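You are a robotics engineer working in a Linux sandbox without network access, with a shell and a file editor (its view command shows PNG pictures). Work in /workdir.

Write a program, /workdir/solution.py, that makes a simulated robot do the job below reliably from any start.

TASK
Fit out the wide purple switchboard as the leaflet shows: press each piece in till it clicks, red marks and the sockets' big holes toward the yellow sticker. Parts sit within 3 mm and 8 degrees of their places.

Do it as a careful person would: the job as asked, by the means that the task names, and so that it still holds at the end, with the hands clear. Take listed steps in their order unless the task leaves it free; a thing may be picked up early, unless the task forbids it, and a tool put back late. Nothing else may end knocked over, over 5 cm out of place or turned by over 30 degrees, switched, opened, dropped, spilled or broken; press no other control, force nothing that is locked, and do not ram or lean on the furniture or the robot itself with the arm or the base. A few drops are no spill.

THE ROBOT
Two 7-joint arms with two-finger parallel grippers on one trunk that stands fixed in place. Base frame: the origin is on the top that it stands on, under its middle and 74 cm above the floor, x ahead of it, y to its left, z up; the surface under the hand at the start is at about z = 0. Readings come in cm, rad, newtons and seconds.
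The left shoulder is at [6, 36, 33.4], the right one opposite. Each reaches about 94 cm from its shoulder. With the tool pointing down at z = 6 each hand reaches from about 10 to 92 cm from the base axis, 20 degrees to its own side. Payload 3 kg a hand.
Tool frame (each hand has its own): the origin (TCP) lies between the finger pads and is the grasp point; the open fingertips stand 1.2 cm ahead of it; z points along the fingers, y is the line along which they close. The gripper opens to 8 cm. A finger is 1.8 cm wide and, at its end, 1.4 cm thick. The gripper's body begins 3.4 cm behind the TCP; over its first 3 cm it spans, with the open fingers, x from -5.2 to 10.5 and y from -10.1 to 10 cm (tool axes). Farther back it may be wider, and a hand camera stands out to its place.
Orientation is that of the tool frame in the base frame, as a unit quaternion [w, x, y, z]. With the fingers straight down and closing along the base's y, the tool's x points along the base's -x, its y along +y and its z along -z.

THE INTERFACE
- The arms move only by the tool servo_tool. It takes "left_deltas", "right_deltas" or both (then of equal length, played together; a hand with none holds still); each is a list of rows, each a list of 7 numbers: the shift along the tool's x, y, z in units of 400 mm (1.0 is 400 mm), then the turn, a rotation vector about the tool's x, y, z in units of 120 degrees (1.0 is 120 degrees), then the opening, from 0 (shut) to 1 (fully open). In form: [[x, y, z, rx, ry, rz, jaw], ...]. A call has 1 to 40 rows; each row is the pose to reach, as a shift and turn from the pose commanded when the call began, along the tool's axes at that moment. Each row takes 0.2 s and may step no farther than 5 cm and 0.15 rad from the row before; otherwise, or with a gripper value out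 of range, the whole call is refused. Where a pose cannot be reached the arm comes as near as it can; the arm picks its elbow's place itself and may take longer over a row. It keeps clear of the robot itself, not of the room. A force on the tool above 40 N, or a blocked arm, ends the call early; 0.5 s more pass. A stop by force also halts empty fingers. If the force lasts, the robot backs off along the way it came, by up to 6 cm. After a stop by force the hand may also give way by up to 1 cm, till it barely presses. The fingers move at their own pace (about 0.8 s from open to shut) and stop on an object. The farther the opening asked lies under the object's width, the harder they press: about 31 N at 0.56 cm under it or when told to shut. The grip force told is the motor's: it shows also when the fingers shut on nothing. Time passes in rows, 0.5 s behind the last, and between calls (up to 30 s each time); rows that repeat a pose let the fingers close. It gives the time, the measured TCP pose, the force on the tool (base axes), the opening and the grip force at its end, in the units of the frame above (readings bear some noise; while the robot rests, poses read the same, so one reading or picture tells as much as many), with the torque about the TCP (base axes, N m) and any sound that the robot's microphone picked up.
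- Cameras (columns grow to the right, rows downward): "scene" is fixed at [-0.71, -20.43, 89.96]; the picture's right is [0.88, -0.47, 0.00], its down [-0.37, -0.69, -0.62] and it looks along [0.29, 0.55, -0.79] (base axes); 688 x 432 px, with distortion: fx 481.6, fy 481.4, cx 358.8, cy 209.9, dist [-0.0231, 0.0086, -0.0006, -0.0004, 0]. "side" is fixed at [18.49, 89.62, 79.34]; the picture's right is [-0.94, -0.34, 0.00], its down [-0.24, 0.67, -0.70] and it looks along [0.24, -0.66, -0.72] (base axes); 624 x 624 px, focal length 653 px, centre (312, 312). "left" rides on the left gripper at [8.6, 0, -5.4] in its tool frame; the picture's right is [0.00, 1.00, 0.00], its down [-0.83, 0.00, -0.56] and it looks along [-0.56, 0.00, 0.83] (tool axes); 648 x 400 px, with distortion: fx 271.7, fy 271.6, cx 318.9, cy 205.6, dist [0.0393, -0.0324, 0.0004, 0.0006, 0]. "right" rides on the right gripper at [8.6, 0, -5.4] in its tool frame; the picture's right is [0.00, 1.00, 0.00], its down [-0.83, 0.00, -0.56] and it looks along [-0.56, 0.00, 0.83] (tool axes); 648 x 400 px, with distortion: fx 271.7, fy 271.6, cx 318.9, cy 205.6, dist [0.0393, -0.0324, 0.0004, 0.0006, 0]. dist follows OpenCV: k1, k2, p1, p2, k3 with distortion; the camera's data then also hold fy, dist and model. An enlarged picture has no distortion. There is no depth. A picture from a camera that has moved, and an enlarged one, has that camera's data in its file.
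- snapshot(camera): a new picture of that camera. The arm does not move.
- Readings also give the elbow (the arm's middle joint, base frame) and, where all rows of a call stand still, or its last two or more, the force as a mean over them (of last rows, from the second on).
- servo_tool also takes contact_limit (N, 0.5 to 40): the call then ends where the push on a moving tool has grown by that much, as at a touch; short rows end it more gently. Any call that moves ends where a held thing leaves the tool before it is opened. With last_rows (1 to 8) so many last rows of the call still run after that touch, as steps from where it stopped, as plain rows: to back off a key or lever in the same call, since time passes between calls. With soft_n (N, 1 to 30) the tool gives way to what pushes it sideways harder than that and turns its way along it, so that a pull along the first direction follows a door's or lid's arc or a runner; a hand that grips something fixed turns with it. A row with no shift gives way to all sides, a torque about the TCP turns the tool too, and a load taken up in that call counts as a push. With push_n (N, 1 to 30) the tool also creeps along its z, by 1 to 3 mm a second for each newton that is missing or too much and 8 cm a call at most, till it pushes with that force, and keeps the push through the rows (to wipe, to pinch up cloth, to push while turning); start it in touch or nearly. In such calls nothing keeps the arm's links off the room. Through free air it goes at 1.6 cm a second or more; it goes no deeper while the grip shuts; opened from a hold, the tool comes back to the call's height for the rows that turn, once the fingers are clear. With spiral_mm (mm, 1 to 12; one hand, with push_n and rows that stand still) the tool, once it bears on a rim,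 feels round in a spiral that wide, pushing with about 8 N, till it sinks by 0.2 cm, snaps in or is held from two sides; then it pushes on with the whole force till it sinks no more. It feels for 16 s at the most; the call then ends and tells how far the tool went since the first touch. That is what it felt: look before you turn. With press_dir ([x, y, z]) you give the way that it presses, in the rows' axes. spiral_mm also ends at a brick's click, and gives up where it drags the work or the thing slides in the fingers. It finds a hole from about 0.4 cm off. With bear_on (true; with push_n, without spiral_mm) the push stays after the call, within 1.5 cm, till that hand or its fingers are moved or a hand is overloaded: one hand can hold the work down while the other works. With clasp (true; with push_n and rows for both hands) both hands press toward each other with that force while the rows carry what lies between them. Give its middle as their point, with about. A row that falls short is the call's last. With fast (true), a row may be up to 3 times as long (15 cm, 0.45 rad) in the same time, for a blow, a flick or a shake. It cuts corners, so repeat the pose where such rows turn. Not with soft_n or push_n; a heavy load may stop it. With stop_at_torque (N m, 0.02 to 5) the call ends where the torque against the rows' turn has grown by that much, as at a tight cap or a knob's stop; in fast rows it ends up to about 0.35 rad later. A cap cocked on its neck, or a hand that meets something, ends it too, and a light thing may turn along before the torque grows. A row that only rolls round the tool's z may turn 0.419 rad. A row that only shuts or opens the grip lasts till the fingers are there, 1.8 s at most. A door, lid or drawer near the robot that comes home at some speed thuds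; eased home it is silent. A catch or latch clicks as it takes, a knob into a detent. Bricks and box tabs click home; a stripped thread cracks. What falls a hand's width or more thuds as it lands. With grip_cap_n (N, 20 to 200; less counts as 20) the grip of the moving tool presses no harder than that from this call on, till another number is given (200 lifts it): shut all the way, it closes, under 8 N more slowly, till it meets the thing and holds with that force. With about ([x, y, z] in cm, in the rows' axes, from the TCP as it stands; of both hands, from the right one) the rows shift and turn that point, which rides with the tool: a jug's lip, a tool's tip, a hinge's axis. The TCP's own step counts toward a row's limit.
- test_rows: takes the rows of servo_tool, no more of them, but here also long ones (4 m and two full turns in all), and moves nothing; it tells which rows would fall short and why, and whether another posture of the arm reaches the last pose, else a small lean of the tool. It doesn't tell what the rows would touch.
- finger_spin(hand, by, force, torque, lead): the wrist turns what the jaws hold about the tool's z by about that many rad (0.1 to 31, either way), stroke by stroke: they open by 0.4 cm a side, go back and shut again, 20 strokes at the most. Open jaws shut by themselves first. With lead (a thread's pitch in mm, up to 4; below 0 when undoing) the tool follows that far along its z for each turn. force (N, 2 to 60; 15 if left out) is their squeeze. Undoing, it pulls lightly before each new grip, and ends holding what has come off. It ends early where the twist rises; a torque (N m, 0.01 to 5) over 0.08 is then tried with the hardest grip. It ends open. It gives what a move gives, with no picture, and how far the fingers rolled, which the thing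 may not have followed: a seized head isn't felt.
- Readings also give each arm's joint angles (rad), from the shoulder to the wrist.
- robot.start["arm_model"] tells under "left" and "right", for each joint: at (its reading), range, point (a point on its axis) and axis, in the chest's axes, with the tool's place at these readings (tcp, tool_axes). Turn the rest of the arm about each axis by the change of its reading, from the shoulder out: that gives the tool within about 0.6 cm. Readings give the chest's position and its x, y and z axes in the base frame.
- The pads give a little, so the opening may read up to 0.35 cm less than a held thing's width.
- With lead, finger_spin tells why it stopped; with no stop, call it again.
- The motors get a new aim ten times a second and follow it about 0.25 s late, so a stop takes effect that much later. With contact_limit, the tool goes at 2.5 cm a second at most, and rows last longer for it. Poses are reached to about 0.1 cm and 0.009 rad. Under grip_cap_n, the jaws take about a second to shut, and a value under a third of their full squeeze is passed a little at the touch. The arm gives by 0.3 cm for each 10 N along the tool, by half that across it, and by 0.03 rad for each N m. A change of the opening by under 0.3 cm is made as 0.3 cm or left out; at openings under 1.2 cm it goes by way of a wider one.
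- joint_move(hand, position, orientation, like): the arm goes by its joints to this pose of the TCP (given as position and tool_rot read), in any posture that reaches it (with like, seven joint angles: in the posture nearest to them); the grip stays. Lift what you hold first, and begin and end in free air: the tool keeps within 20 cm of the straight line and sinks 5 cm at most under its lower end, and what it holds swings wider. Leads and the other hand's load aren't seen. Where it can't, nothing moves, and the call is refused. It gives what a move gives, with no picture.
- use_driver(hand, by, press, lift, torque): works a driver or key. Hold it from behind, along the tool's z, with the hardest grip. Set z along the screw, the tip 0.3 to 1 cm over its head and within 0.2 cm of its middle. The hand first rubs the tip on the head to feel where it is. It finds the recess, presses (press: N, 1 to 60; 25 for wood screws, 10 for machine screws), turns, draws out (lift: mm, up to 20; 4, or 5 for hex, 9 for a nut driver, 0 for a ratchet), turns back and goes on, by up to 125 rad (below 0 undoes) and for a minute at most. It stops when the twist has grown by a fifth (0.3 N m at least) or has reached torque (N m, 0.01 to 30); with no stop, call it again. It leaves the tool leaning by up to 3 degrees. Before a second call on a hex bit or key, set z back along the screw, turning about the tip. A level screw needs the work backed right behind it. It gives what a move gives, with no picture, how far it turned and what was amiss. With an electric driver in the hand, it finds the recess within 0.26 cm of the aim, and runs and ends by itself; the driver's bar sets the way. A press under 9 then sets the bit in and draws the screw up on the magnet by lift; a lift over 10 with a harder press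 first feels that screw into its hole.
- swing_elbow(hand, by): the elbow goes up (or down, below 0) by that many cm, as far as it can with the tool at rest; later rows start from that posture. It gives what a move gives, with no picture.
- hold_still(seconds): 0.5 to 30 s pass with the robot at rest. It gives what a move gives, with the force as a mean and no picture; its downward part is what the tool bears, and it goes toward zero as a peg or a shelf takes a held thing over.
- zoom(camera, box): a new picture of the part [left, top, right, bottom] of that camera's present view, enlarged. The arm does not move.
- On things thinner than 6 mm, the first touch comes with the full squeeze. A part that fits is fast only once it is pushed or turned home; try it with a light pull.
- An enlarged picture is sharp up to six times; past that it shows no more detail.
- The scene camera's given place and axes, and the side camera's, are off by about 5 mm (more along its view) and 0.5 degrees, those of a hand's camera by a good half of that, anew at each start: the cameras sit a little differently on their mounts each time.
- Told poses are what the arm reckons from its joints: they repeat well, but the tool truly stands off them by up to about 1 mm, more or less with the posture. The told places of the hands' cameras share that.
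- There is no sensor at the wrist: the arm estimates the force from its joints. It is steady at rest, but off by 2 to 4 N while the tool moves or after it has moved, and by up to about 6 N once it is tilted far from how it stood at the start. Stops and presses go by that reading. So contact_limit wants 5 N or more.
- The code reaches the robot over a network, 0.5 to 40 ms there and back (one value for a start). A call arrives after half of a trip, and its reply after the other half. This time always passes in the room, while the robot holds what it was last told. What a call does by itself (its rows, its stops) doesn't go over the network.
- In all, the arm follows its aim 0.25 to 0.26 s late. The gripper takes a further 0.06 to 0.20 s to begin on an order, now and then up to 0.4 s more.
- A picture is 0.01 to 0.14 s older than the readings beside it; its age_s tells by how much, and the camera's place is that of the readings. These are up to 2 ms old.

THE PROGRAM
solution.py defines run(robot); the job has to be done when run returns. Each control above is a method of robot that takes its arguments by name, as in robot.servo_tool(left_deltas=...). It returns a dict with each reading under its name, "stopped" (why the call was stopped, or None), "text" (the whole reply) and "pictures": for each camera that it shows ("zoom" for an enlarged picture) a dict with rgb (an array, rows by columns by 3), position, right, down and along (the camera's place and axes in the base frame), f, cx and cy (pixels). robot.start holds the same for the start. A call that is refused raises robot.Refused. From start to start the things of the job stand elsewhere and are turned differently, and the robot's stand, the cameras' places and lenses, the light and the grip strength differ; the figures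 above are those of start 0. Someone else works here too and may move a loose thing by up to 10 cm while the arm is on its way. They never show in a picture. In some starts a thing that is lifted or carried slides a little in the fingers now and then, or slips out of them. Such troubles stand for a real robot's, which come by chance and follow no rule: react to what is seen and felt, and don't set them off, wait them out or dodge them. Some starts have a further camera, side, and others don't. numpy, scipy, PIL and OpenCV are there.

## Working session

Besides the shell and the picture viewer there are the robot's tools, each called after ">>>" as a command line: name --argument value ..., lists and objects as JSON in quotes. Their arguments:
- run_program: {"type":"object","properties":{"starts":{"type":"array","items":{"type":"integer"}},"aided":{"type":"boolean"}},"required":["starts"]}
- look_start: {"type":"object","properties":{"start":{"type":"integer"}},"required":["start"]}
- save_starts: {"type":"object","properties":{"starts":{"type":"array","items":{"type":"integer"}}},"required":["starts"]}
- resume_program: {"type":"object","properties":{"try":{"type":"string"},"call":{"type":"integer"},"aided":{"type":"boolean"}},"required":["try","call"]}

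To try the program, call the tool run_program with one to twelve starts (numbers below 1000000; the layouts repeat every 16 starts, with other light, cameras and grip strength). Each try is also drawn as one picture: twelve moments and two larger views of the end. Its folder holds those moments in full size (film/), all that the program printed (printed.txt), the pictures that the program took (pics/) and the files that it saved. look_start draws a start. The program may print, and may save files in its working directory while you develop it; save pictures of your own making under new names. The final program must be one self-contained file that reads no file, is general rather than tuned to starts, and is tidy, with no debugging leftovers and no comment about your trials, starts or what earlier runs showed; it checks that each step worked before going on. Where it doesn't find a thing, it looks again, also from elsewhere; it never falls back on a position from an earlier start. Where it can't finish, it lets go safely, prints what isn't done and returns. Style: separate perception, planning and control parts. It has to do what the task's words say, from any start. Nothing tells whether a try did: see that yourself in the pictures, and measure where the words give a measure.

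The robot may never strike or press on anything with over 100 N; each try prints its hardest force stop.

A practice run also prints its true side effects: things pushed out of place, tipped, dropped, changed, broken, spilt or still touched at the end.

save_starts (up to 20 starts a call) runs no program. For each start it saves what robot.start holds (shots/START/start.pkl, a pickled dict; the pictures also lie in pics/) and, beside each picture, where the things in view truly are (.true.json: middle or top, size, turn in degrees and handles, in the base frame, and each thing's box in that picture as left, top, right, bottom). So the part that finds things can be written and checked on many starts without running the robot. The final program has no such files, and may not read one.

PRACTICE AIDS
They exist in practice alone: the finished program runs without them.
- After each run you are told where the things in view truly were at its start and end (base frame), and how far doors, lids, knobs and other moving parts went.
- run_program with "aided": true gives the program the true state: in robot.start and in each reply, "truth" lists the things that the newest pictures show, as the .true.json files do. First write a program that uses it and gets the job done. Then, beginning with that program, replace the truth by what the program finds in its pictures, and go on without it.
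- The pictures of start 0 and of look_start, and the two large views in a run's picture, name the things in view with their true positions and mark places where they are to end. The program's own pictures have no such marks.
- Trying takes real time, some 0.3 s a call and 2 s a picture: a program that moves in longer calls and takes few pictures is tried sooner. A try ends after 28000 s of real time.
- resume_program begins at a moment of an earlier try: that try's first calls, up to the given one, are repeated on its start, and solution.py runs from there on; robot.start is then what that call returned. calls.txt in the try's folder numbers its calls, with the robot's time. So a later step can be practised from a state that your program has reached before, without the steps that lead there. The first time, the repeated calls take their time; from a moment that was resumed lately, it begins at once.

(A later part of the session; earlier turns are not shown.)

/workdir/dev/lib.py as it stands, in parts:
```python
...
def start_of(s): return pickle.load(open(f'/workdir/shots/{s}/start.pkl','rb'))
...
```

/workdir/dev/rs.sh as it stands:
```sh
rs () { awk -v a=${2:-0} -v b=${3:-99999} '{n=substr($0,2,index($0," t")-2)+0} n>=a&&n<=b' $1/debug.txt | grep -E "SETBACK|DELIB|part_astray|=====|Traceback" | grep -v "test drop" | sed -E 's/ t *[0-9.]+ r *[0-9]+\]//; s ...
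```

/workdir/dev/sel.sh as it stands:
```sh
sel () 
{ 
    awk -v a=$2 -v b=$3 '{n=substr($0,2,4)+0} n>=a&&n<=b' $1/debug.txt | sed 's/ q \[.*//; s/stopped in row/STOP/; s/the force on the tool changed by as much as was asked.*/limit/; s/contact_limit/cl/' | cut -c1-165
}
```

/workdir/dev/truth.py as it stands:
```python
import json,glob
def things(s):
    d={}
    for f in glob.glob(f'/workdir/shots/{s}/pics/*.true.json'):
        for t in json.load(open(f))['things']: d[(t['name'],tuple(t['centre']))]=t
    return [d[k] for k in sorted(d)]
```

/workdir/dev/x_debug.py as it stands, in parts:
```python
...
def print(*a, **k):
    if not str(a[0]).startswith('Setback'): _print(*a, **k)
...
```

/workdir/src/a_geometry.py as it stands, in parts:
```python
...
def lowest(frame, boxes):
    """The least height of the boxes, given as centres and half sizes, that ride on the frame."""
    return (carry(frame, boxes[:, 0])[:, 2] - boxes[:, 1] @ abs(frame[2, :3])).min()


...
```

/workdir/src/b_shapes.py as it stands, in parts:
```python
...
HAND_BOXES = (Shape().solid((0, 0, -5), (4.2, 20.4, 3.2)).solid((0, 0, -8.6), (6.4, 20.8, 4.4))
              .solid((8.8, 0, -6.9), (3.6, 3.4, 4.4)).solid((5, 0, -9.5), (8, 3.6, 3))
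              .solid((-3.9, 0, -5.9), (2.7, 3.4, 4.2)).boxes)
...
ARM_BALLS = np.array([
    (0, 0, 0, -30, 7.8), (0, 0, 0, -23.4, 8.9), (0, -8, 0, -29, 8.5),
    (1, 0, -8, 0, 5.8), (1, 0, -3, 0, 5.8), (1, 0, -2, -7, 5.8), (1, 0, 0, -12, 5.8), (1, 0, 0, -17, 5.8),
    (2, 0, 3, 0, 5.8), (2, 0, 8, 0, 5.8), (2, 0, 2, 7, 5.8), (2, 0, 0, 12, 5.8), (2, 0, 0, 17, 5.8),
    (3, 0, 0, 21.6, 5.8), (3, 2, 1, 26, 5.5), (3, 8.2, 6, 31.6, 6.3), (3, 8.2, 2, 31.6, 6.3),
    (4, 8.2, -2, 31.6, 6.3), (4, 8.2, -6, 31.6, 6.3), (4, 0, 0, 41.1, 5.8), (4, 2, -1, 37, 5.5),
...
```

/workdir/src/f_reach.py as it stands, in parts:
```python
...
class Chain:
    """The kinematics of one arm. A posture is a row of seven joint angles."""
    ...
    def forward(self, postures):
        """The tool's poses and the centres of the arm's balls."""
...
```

```bash
cd /workdir/runs; . ../dev/sel.sh; . ../dev/rs.sh; rs 038_start48 | tail; rs 038_start52 | tail;  grep -n "above 40\|40 N" 038_start48/debug.txt | cut -c1-220; sel 038_start48 440 470; for f in 038*/debug.txt 03[01]*/debug.txt; do grep height_in_place $f | awk '{printf "%s ", $(NF-1)}'; echo; done
```

```text
[ 153 !! the fingers did not close on the switch
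[ 174 ~ switch 2: [18.3 34.35 0. ] y114.9 t0.0 score 0.95 sup 0.95
[ 186 !! the spot for the part is not bare
[ 237 !! the spot for the part is not bare
[ 241 !! something is in the way of the right hand
[ 243 !! something is in the way of the right hand
[ 246 !! the spot for the part is not bare
[ 271 ~ switch 4: [42.03 1.05 0.02] y2.2 t1.0 score 1.00 sup 1.00
[ 271 => switch right from [42.03 1.05 0.02] y2.2 t1.0 cost 3.0 grasp 0.0 w 5.8 p0 r0 o0.0 sh0.0 direct
[ 26 !! a part slipped out of the left hand
[ 50 ~ socket 4: [ 26.04 -16.44 0. ] y149.3 t0.0 score 0.92 sup 0.92
121:[  83 t 154.0 r  107]       servo r 33 {'contact_limit': 28} [40.29 16.7   6.64] F [ 1.  -2.2  2.3] o 1.97 stopped in row 20 (right hand): the force on the tool passed its limit at 40 N (the readings are from after t
199:[ 142 t 263.9 r  209]       servo r 32 {'contact_limit': 28} [34.25 33.44  6.64] F [ 1.  -1.8  2. ] o 3.38 stopped in row 20 (right hand): the force on the tool passed its limit at 40 N (the readings are from after t
568:[ 440 t 883.5 r  825]       servo r 32 {'contact_limit': 28} [40.93 17.07  8.47] F [ 1.3 -1.2  0.4] o 0.0 stopped in row 17 (right hand): the force on the tool passed its limit at 40 N (the readings are from after th
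[ 440 t 883.5 r  825]       servo r 32 {'cl': 28} [40.93 17.07  8.47] F [ 1.3 -1.2  0.4] o 0.0 STOP 17 (right hand): the force on the tool passed its limit at 40 N (
[ 441 t 884.4 r  825]       servo r 2  [40.92 16.97 10.77] F [ 1.1 -1.2 -1.1] o 3.22  
[ 442 t 884.4 r  826] board_tracked [38.51 26.3   4.99] y-93.9 t0.2 sup 0.92 n 178 (0.1s)
[ 442 t 884.4 r  826] part_in_place [40.86 17.01  5.32] y-94.5 t0.2 sup 0.83 n 68 (0.1s)
[ 442 t 884.4 r  826] height_in_place knob -0.032 (0.2s)
[ 443 t 885.7 r  827]       servo r 3  [40.9  16.85 14.06] F [ 0.4 -0.4 -0.7] o 3.22  
[ 443 t 885.7 r  828] next_transfer =========== fuse (-10.8, 3, -0.95) right from [23.33 11.16  0.  ] y-75.6 t0.0 cost 3.7 grasp 2.8 w 3.6 p-15 r0 o0.0 sh0.25 direct
[ 444 t 887.4 r  829]       joint l 0  [45.46 41.74 72.87] F [-1.4 -1.7  0.2] o 6.42  
[ 445 t 889.9 r  832]       joint r 0  [23.58 10.26 14.  ] F [0.8 0.6 0.5] o 3.22  
[ 446 t 889.9 r  832] review fuse [23.36 11.07  0.  ] y-74.7 t0.0 (0.1s)
[ 447 t 891.0 r  833]       servo r 1  [23.58 10.26 13.99] F [0.9 0.7 0.6] o 4.82  
[ 448 t 895.1 r  837]       servo r 18 {'cl': 12} [23.65 10.19  5.61] F [ 1.  -0.8  0. ] o 4.82  
[ 449 t 897.6 r  839]       servo r 10 {'cl': 12} [23.36 10.86  2.69] F [ 0.2 -0.9  0.4] o 4.82  
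[ 450 t 899.1 r  841]       servo r 1  [23.39 10.87  2.7 ] F [ 0.2 -0.9 -0.5] o 3.52  
[ 451 t 900.8 r  843]       servo r 6  [23.57 10.01 14.01] F [ 0.1 -0.1 -1.3] o 3.52  
[ 452 t 903.7 r  845]       joint r 0  [42.18 35.88 13.97] F [-0.5 -0.4  0.3] o 3.52  
[ 453 t 903.7 r  846] part_in_hand [42.22 36.21 11.21] y-93.6 t0.1 sup 0.93 n 45 (0.0s)
[ 453 t 903.7 r  846] sight_held hold [ 0.46 -0.    2.68] moved [-0.05 -0.    0.02] turn [ 0.   -0.18 -0.08] (0.1s)
[ 453 t 903.7 r  846] board_near [38.53 26.33  4.99] y-93.8 t0.2 sup 0.89 n 263 (0.2s)
[ 454 t 906.1 r  848]       servo r 8 {'cl': 12} [42.22 36.62 11.09] F [ 0.  -0.1  0.9] o 3.52  
[ 455 t 908.2 r  851]       servo r 8 {'cl': 12} [42.22 36.66  8.86] F [0.  0.5 0.5] o 3.52  
[ 456 t 908.2 r  852] part_in_hand [42.28 36.97  6.09] y-94.0 t0.3 sup 0.82 n 40 (0.1s)
[ 456 t 908.2 r  852] sight_held hold [ 0.45 -0.01  2.69] moved [-0.01 -0.    0.01] turn [ 0.08 -0.17 -0.09] (0.1s)
[ 456 t 908.2 r  852] board_tracked [38.52 26.29  4.94] y-93.9 t0.2 sup 0.93 n 159 (0.1s)
[ 457 t 912.3 r  859]       servo r 17 {'cl': 7} [42.16 36.59  7.34] F [0.7 3.6 4.4] o 3.52  
[ 458 t 913.7 r  861]       servo r 1  [42.16 36.59  7.32] F [1.1 0.5 0.8] o 4.22  
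[ 459 t 914.6 r  862]       servo r 2  [42.21 36.48  8.92] F [ 0.8 -1.1 -0.2] o 4.22  
[ 460 t 914.6 r  862] board_tracked [38.51 26.28  4.98] y-93.9 t0.3 sup 0.91 n 152 (0.0s)
[ 460 t 914.6 r  862] part_in_place [42.21 36.87  4.62] y-93.9 t0.6 sup 0.86 n 35 (0.1s)
[ 460 t 914.6 r  862] height_in_place fuse 0.554 (0.1s)
[ 461 t 915.9 r  863]       servo r 1  [42.22 36.49  8.92] F [ 0.7 -1.2 -0.1] o 0.0  
[ 462 t 917.4 r  864]       servo r 5 {'cl': 12} [42.29 37.34  8.98] F [ 0.  -0.8  0.2] o 0.0  
[ 463 t 924.9 r  873]       servo r 37 {'cl': 28} [42.27 37.36  8.22] F [ 0.1 -1.7  2.4] o 0.0 STOP 35 (right hand): limit
[ 464 t 925.8 r  873]       servo r 2  [42.25 37.21 10.45] F [-0.5 -1.5 -1.1] o 4.18  
[ 465 t 925.8 r  874] board_tracked [38.53 26.3   4.97] y-93.9 t0.3 sup 0.93 n 149 (0.0s)
[ 465 t 925.8 r  874] part_in_place [42.25 36.88  4.01] y-93.7 t0.1 sup 0.79 n 22 (0.1s)
[ 465 t 925.8 r  874] height_in_place fuse -0.046 (0.2s)
[ 466 t 927.3 r  875]       servo r 4  [42.12 35.86 14.06] F [ 0.8 -0.9 -0.1] o 4.18  
[ 467 t 930.3 r  876]       joint r 0  [ 56.18 -22.07  68.34] F [ 1.1 -0.2 -1. ] o 4.18  
[ 468 t 931.5 r  877]       joint r 0  [ 46.17 -42.18  71.92] F [1.6 0.2 0. ] o 4.18  
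[ 468 t 931.5 r  877] END
0.142 0.019 0.140 0.019 0.151 0.034 0.873 -0.007 0.124 0.000 0.124 0.005 0.120 0.001 0.124 -0.000 0.146 0.018 0.113 -0.002 0.120 -0.001 0.086 -0.032 0.554 -0.046 
0.134 0.012 0.136 0.012 0.153 0.027 0.864 -0.004 0.118 -0.007 0.122 -0.001 0.129 0.001 0.125 -0.002 0.125 0.013 0.125 0.017 0.148 0.031 0.079 -0.021 0.525 -0.021 
0.141 0.017 0.136 0.017 0.138 0.025 0.868 -0.014 0.128 0.016 0.125 0.005 0.124 0.009 0.126 0.004 0.131 0.014 0.114 -0.007 0.123 0.002 0.052 -0.045 0.481 -0.042 
0.149 0.028 0.142 0.024 0.148 0.022 0.869 0.448 -0.014 0.129 0.007 0.128 0.003 0.114 -0.010 0.131 0.005 0.125 0.004 0.140 0.019 0.145 0.025 0.068 -0.039 0.315 0.023 
```

```bash
cd /workdir/runs; . ../dev/sel.sh; sel 038_start48 146 154 | cut -c1-150; echo; sel 038_start48 174 192 | cut -c1-175; echo; sel 038_start48 226 253 | cut -c1-175
```

```text
[ 146 t 270.1 r  216]       joint l 0  [42.65 37.6  75.84] F [ 0.3 -0.6 -0.2] o 6.42  
[ 147 t 273.0 r  219]       joint r 0  [23.51 32.23 14.04] F [ 1.5 -1.8 -1.2] o 6.37  
[ 148 t 273.0 r  220] review switch [23.54 32.3  -0.  ] y115.5 t0.0 (0.3s)
[ 149 t 274.5 r  221]       servo r 1  [23.53 32.23 14.03] F [ 1.4 -1.7 -1.1] o 3.87  
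[ 150 t 279.0 r  224]       servo r 20 {'cl': 12} [23.58 32.32  4.95] F [ 0.4 -0.9 -0.2] o 3.87  
[ 151 t 281.5 r  226]       servo r 10 {'cl': 12} [23.51 32.34  2.01] F [ 0.6 -2.4  1.7] o 3.87  
[ 152 t 282.7 r  227]       servo r 1  [23.51 32.33  2.  ] F [ 0.6 -2.4  1.7] o 0.0  
[ 153 t 283.8 r  228]       servo r 1  [23.52 32.33  2.  ] F [ 0.7 -2.2  1.7] o 3.9  
[ 153 t 283.8 r  228] !!!!!! SETBACK the fingers did not close on the switch
[ 154 t 285.7 r  229]       servo r 7  [23.57 32.25 14.  ] F [ 0.6 -1.6 -2.5] o 3.9  

[ 174 t 334.8 r  308] part_astray switch near [18.19 34.22  1.12] views 2: [18.3  34.35  0.  ] y114.9 t0.0 score 0.95 sup 0.95 (8.1s)
[ 174 t 334.8 r  308] search missing [] (49.9s)
[ 174 t 334.8 r  313] next_transfer =========== switch (-3.6, -4, -1.35) right from [21.55 39.45 -0.  ] y58.8 t0.0 cost 7.9 grasp 4.2 w 2.7 p45 r0 o-2.2 sh0.4 STAGE 
[ 175 t 348.6 r  318]       joint l 0  [42.69 34.33 75.82] F [-1.4 -1.   0.3] o 8.0  
[ 176 t 349.9 r  319]       joint r 0  [21.96 39.14 13.94] F [-0.4 -1.7 -0.7] o 8.0  
[ 177 t 349.9 r  320] review switch [21.48 39.45 -0.  ] y58.9 t0.0 (0.2s)
[ 178 t 351.3 r  321]       servo r 1  [22.   39.14 13.97] F [-0.2 -1.7 -0.7] o 3.42  
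[ 179 t 356.0 r  324]       servo r 21 {'cl': 12} [22.09 39.14  4.35] F [ 0.5 -0.7 -0.5] o 3.42  
[ 180 t 358.8 r  325]       servo r 11 {'cl': 12} [20.   40.32  2.14] F [ 0.  -2.1 -0.3] o 3.42  
[ 181 t 359.7 r  326]       servo r 1  [20.05 40.3   2.12] F [-0.4 -1.7 -0.6] o 2.62  
[ 182 t 361.6 r  328]       servo r 7  [21.9  39.16 13.98] F [-0.5 -1.3 -1. ] o 2.59  
[ 183 t 364.0 r  331]       joint r 0  [23.7  14.95 13.41] F [-0.1 -1.3  0.5] o 2.59  
[ 184 t 366.0 r  333]       joint r 0  [27.04  0.61 13.98] F [ 0.8 -3.5  0.8] o 2.59  
[ 185 t 370.8 r  339]       servo r 21 {'cl': 12} [26.97  0.53  4.24] F [ 2.  -3.   1.2] o 2.59  
[ 186 t 372.0 r  341]       servo r 11 {'cl': 7} [27.    0.35  4.1 ] F [ 1.1 -2.7  1. ] o 2.59 STOP 4 (right hand): limit
[ 186 t 372.0 r  341] !!!!!! SETBACK the spot for the part is not bare
[ 187 t 373.5 r  343]       servo r 5  [26.98  0.55 14.04] F [ 1.  -3.5 -1.1] o 2.59  
[ 188 t 375.3 r  345]       joint r 0  [36.39 -2.58 14.01] F [ 1.  -2.5  0.2] o 2.59  
[ 189 t 380.0 r  351]       servo r 21 {'cl': 12} [36.41 -2.61  4.21] F [ 0.3 -2.7  1.6] o 2.59  
[ 190 t 382.6 r  353]       servo r 11 {'cl': 7} [35.33 -3.69  2.72] F [ 1.3 -2.4  1.7] o 2.59 STOP 10 (right hand): limit
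[ 191 t 383.5 r  354]       servo r 1  [35.33 -3.69  2.71] F [ 1.  -2.2  1.2] o 3.7  
[ 192 t 385.3 r  354]       servo r 6  [36.34 -2.68 14.04] F [ 1.2 -4.1 -0.4] o 3.7  

[ 226 t 441.2 r  409]       servo r 4  [33.74 29.88 14.05] F [ 1.4 -1.2 -1.4] o 6.38  
[ 226 t 441.2 r  416] next_transfer =========== switch (0.0, -4, -1.35) right from [18.26 34.38 -0.  ] y114.7 t0.0 cost 19.8 grasp 14.7 w 2.7 p45 r8 o2.2 sh0.4 STAGE
[ 227 t 449.6 r  421]       joint l 0  [42.45 37.   75.97] F [-0.2 -0.3  0.3] o 8.0  
[ 228 t 456.3 r  427]       joint r 0  [20.91 35.4  13.99] F [-0.1 -2.8 -1.6] o 6.38  
[ 229 t 456.3 r  427] review switch [18.3 34.4 -0. ] y114.8 t0.0 (0.2s)
[ 230 t 457.6 r  428]       servo r 1  [20.91 35.41 14.  ] F [ 0.1 -2.9 -1.5] o 4.88  
[ 231 t 462.0 r  430]       servo r 19 {'cl': 12} [20.9  35.41  5.16] F [-0.4 -2.8 -0.4] o 4.88  
[ 232 t 464.7 r  432]       servo r 11 {'cl': 12} [20.87 35.35  2.07] F [-0.1 -3.   0.5] o 4.88  
[ 233 t 466.3 r  433]       servo r 1  [20.9  35.38  2.07] F [-0.4 -2.8  0. ] o 2.58  
[ 234 t 468.1 r  435]       servo r 6  [20.9  35.36 14.03] F [ 0.7 -2.6 -0.7] o 2.54  
[ 235 t 470.3 r  436]       joint r 0  [39.79  0.26 14.06] F [ 0.3 -2.  -0.8] o 2.53  
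[ 236 t 475.0 r  440]       servo r 21 {'cl': 12} [39.79  0.62  4.57] F [ 2.5 -1.5  9.5] o 2.53  
[ 237 t 476.1 r  441]       servo r 12 {'cl': 7} [39.74  0.58  4.6 ] F [ 0.8 -3.4  1.2] o 2.53 STOP 3 (right hand): limit
[ 237 t 476.1 r  441] !!!!!! SETBACK the spot for the part is not bare
[ 238 t 477.6 r  443]       servo r 5  [39.75  0.3  13.94] F [ 0.4 -2.2 -1.5] o 2.53  
[ 239 t 479.8 r  444]       joint r 0  [36.89  7.93 10.5 ] F [-1.1 -2.  -2.2] o 2.53  
[ 240 t 481.6 r  446]       joint r 0  [42.   -1.94 14.  ] F [ 0.6  0.6 -0.7] o 2.53  
[ 241 t 486.6 r  449]       servo r 21 {'cl': 12} [42.05 -1.87  4.55] F [-0.6  0.4  0.1] o 2.53 STOP 21 (right hand): limit
[ 241 t 486.6 r  449] !!!!!! SETBACK something is in the way of the right hand
[ 242 t 488.1 r  451]       servo r 5  [41.96 -2.02 14.05] F [ 0.4 -1.6 -2. ] o 2.53  
[ 243 t 493.2 r  456]       servo r 21 {'cl': 12} [42.   -1.93  4.49] F [-0.6 -0.1  0.5] o 2.53 STOP 21 (right hand): limit
[ 243 t 493.2 r  456] !!!!!! SETBACK something is in the way of the right hand
[ 244 t 494.7 r  458]       servo r 5  [41.95 -1.97 14.02] F [ 0.2  1.6 -0.3] o 2.53  
[ 245 t 499.6 r  463]       servo r 21 {'cl': 12} [42.   -1.99  4.4 ] F [-1.6  0.   3.1] o 2.53  
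[ 246 t 500.6 r  463]       servo r 11 {'cl': 7} [42.01 -1.94  4.35] F [-0.7  0.  -0.2] o 2.54 STOP 2 (right hand): limit
[ 246 t 500.6 r  463] !!!!!! SETBACK the spot for the part is not bare
[ 247 t 501.7 r  465]       servo r 10 {'cl': 7} [41.94 -2.03  4.23] F [-0.6  0.8  0.4] o 2.58 STOP 3 (right hand): limit
[ 248 t 502.6 r  465]       servo r 1  [41.95 -2.03  4.22] F [-0.6  0.8  0.7] o 3.58  
[ 249 t 504.2 r  466]       servo r 5  [42.02 -1.99 13.96] F [ 0.1  0.5 -0.5] o 3.58  
[ 250 t 506.9 r  468]       joint r 0  [ 60.48 -11.87  30.63] F [ 1.1 -1.2 -1.8] o 3.58  
[ 251 t 509.4 r  470]       joint r 0  [ 46.21 -42.15  71.95] F [ 1.2 -0.3 -0.5] o 3.58  
[ 252 t 511.6 r  472]       joint l 0  [34.09 -6.33 42.62] F [0.6 0.6 0.6] o 8.0  
```

```bash
cd /workdir/runs; grep -n "^\[ *\(185\|186\|190\|232\|236\|241\|245\|247\) " 038_start48/debug.txt | sed 's/stopped in row.*q \[/ q [/' | cut -c1-200; grep "====" 038_start48/debug.txt | sed -n '6,10p' | cut -c1-220; ls 038_start48/film; cd ../dev; python3 - <<'E'
from lib import *
st=start_of(0); ch=Chain(st,'right')
for line in open('/workdir/runs/038_start48/debug.txt'):
    m=re.match(r'\[ *(\d+) t.*servo r.* q \[(.*)\]',line)
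    if m and int(m[1]) in (180,185,190,232,236,241,245):
        q=np.array(m[2].split(),float); T,b=ch.forward(q); T=T[0]
        print(m[1],T[:3,3],'x',T[:3,0],'y',T[:3,1],'z',T[:3,2],'lowest hand',round(lowest(T,HAND_BOXES),2),'lowest ball',(b[0,:,2]-ARM_BALLS[:,4])[ch.link>2].min().round(1), b[0,-4:].round(1).tolist())
E
```

```text
247:[ 185 t 370.8 r  339]       servo r 21 {'contact_limit': 12} [26.97  0.53  4.24] F [ 2.  -3.   1.2] o 2.59   q [ 1.03  0.59  0.12  2.07 -0.34  1.26 -0.13]
248:[ 186 t 372.0 r  341]       servo r 11 {'contact_limit': 7} [27.    0.35  4.1 ] F [ 1.1 -2.7  1. ] o 2.59  q [ 1.03  0.58  0.12  2.08 -0.34  1.25 -0.13]
249:[ 186 t 372.0 r  341] !!!!!! SETBACK the spot for the part is not bare
253:[ 190 t 382.6 r  353]       servo r 11 {'contact_limit': 7} [35.33 -3.69  2.72] F [ 1.3 -2.4  1.7] o 2.59  q [ 0.64  0.68  0.19  1.97 -0.09  1.29  0.11]
304:[ 232 t 464.7 r  432]       servo r 11 {'contact_limit': 12} [20.87 35.35  2.07] F [-0.1 -3.   0.5] o 4.88   q [1.17 1.5  0.06 0.46 0.62 1.61 1.09]
308:[ 236 t 475.0 r  440]       servo r 21 {'contact_limit': 12} [39.79  0.62  4.57] F [ 2.5 -1.5  9.5] o 2.53   q [ 0.47  0.81  0.38  1.7  -0.18  1.47  0.22]
314:[ 241 t 486.6 r  449]       servo r 21 {'contact_limit': 12} [42.05 -1.87  4.55] F [-0.6  0.4  0.1] o 2.53  q [-0.56  1.06  1.09  2.54  0.44 -0.26  1.27]
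315:[ 241 t 486.6 r  449] !!!!!! SETBACK something is in the way of the right hand
320:[ 245 t 499.6 r  463]       servo r 21 {'contact_limit': 12} [42.   -1.99  4.4 ] F [-1.6  0.   3.1] o 2.53   q [-0.56  1.05  1.1   2.54  0.47 -0.24  1.24]
323:[ 247 t 501.7 r  465]       servo r 10 {'contact_limit': 7} [41.94 -2.03  4.23] F [-0.6  0.8  0.4] o 2.58  q [-0.55  1.06  1.09  2.54  0.47 -0.25  1.24]
[ 123 t 231.0 r  179] next_transfer =========== switch (-7.2, -4, -1.35) right from [33.  3.  0.] y-92.4 t0.0 cost 2.5 grasp 0.0 w 5.8 p0 r0 o0.0 sh0.0 direct (0.2s)
[ 145 t 266.3 r  213] next_transfer =========== switch (-3.6, -4, -1.35) right from [23.52 32.3  -0.  ] y115.7 t0.0 cost 2.4 grasp 0.0 w 2.7 p0 r0 o0.0 sh0.0 STAGE [33.  3.  0.] y-47.8 t0.0 (2.0s)
[ 174 t 334.8 r  313] next_transfer =========== switch (-3.6, -4, -1.35) right from [21.55 39.45 -0.  ] y58.8 t0.0 cost 7.9 grasp 4.2 w 2.7 p45 r0 o-2.2 sh0.4 STAGE [27.  0.  0.] y177.3 t0.0 (4.3s)
[ 203 t 393.1 r  372] next_transfer =========== switch (-3.6, -4, -1.35) right from [36. -3.  0.] y135.0 t0.0 cost 2.8 grasp 0.0 w 5.8 p0 r0 o0.0 sh0.0 direct (0.2s)
[ 226 t 441.2 r  416] next_transfer =========== switch (0.0, -4, -1.35) right from [18.26 34.38 -0.  ] y114.7 t0.0 cost 19.8 grasp 14.7 w 2.7 p45 r8 o2.2 sh0.4 STAGE [36. -3.  0.] y131.5 t0.0 (6.5s)
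00_0s.png
01_38s.png
02_82s.png
03_111s.png
04_160s.png
05_207s.png
06_286s.png
07_393s.png
08_547s.png
09_682s.png
10_884s.png
11_931s.png
180 [19.761 40.209  1.806] x [-0.605  0.364  0.708] y [ 0.51   0.86  -0.007] z [-0.611  0.357 -0.706] lowest hand 0.76 lowest ball 6.7 [[26.6, 26.4, 18.2], [34.9, 31.4, 19.3], [31.8, 33.2, 15.7], [28.1, 35.3, 11.5]]
185 [27.438  0.613  4.227] x [-0.034 -0.708  0.706] y [-0.999  0.048 -0.001] z [-0.033 -0.705 -0.709] lowest hand 3.21 lowest ball 9.1 [[26.7, 9.1, 25.1], [28.3, 18.0, 21.7], [28.1, 14.5, 18.2], [27.9, 10.3, 13.9]]
190 [35.086 -3.751  2.535] x [-0.499 -0.501  0.707] y [-0.71   0.704 -0.002] z [-0.496 -0.503 -0.708] lowest hand 1.51 lowest ball 7.4 [[41.7, 1.6, 23.4], [47.3, 8.7, 20.0], [44.9, 6.2, 16.5], [41.9, 3.1, 12.2]]
232 [20.707 35.565  2.411] x [-0.706  0.05   0.707] y [-0.02   0.996 -0.09 ] z [-0.708 -0.077 -0.702] lowest hand 1.21 lowest ball 7.2 [[32.7, 29.6, 20.5], [38.2, 37.5, 19.7], [34.7, 37.1, 16.2], [30.4, 36.6, 12.0]]
236 [39.916  0.707  4.832] x [-0.529 -0.471  0.706] y [-0.663  0.749  0.003] z [-0.53  -0.466 -0.708] lowest hand 3.81 lowest ball 9.7 [[47.6, 4.9, 25.6], [53.0, 12.2, 22.3], [50.4, 9.9, 18.8], [47.2, 7.1, 14.5]]
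241 [42.435 -2.22   4.367] x [0.005 0.708 0.706] y [ 1.    -0.011  0.005] z [ 0.011  0.706 -0.708] lowest hand 3.34 lowest ball 9.3 [[33.8, -14.9, 20.8], [42.2, -19.7, 21.9], [42.2, -16.1, 18.3], [42.3, -11.9, 14.1]]
245 [42.128 -2.041  4.601] x [-0.009  0.707  0.707] y [1.    0.009 0.003] z [-0.004  0.707 -0.707] lowest hand 3.57 lowest ball 9.5 [[33.9, -14.7, 21.2], [42.2, -19.5, 22.1], [42.2, -16.0, 18.5], [42.2, -11.7, 14.3]]
```

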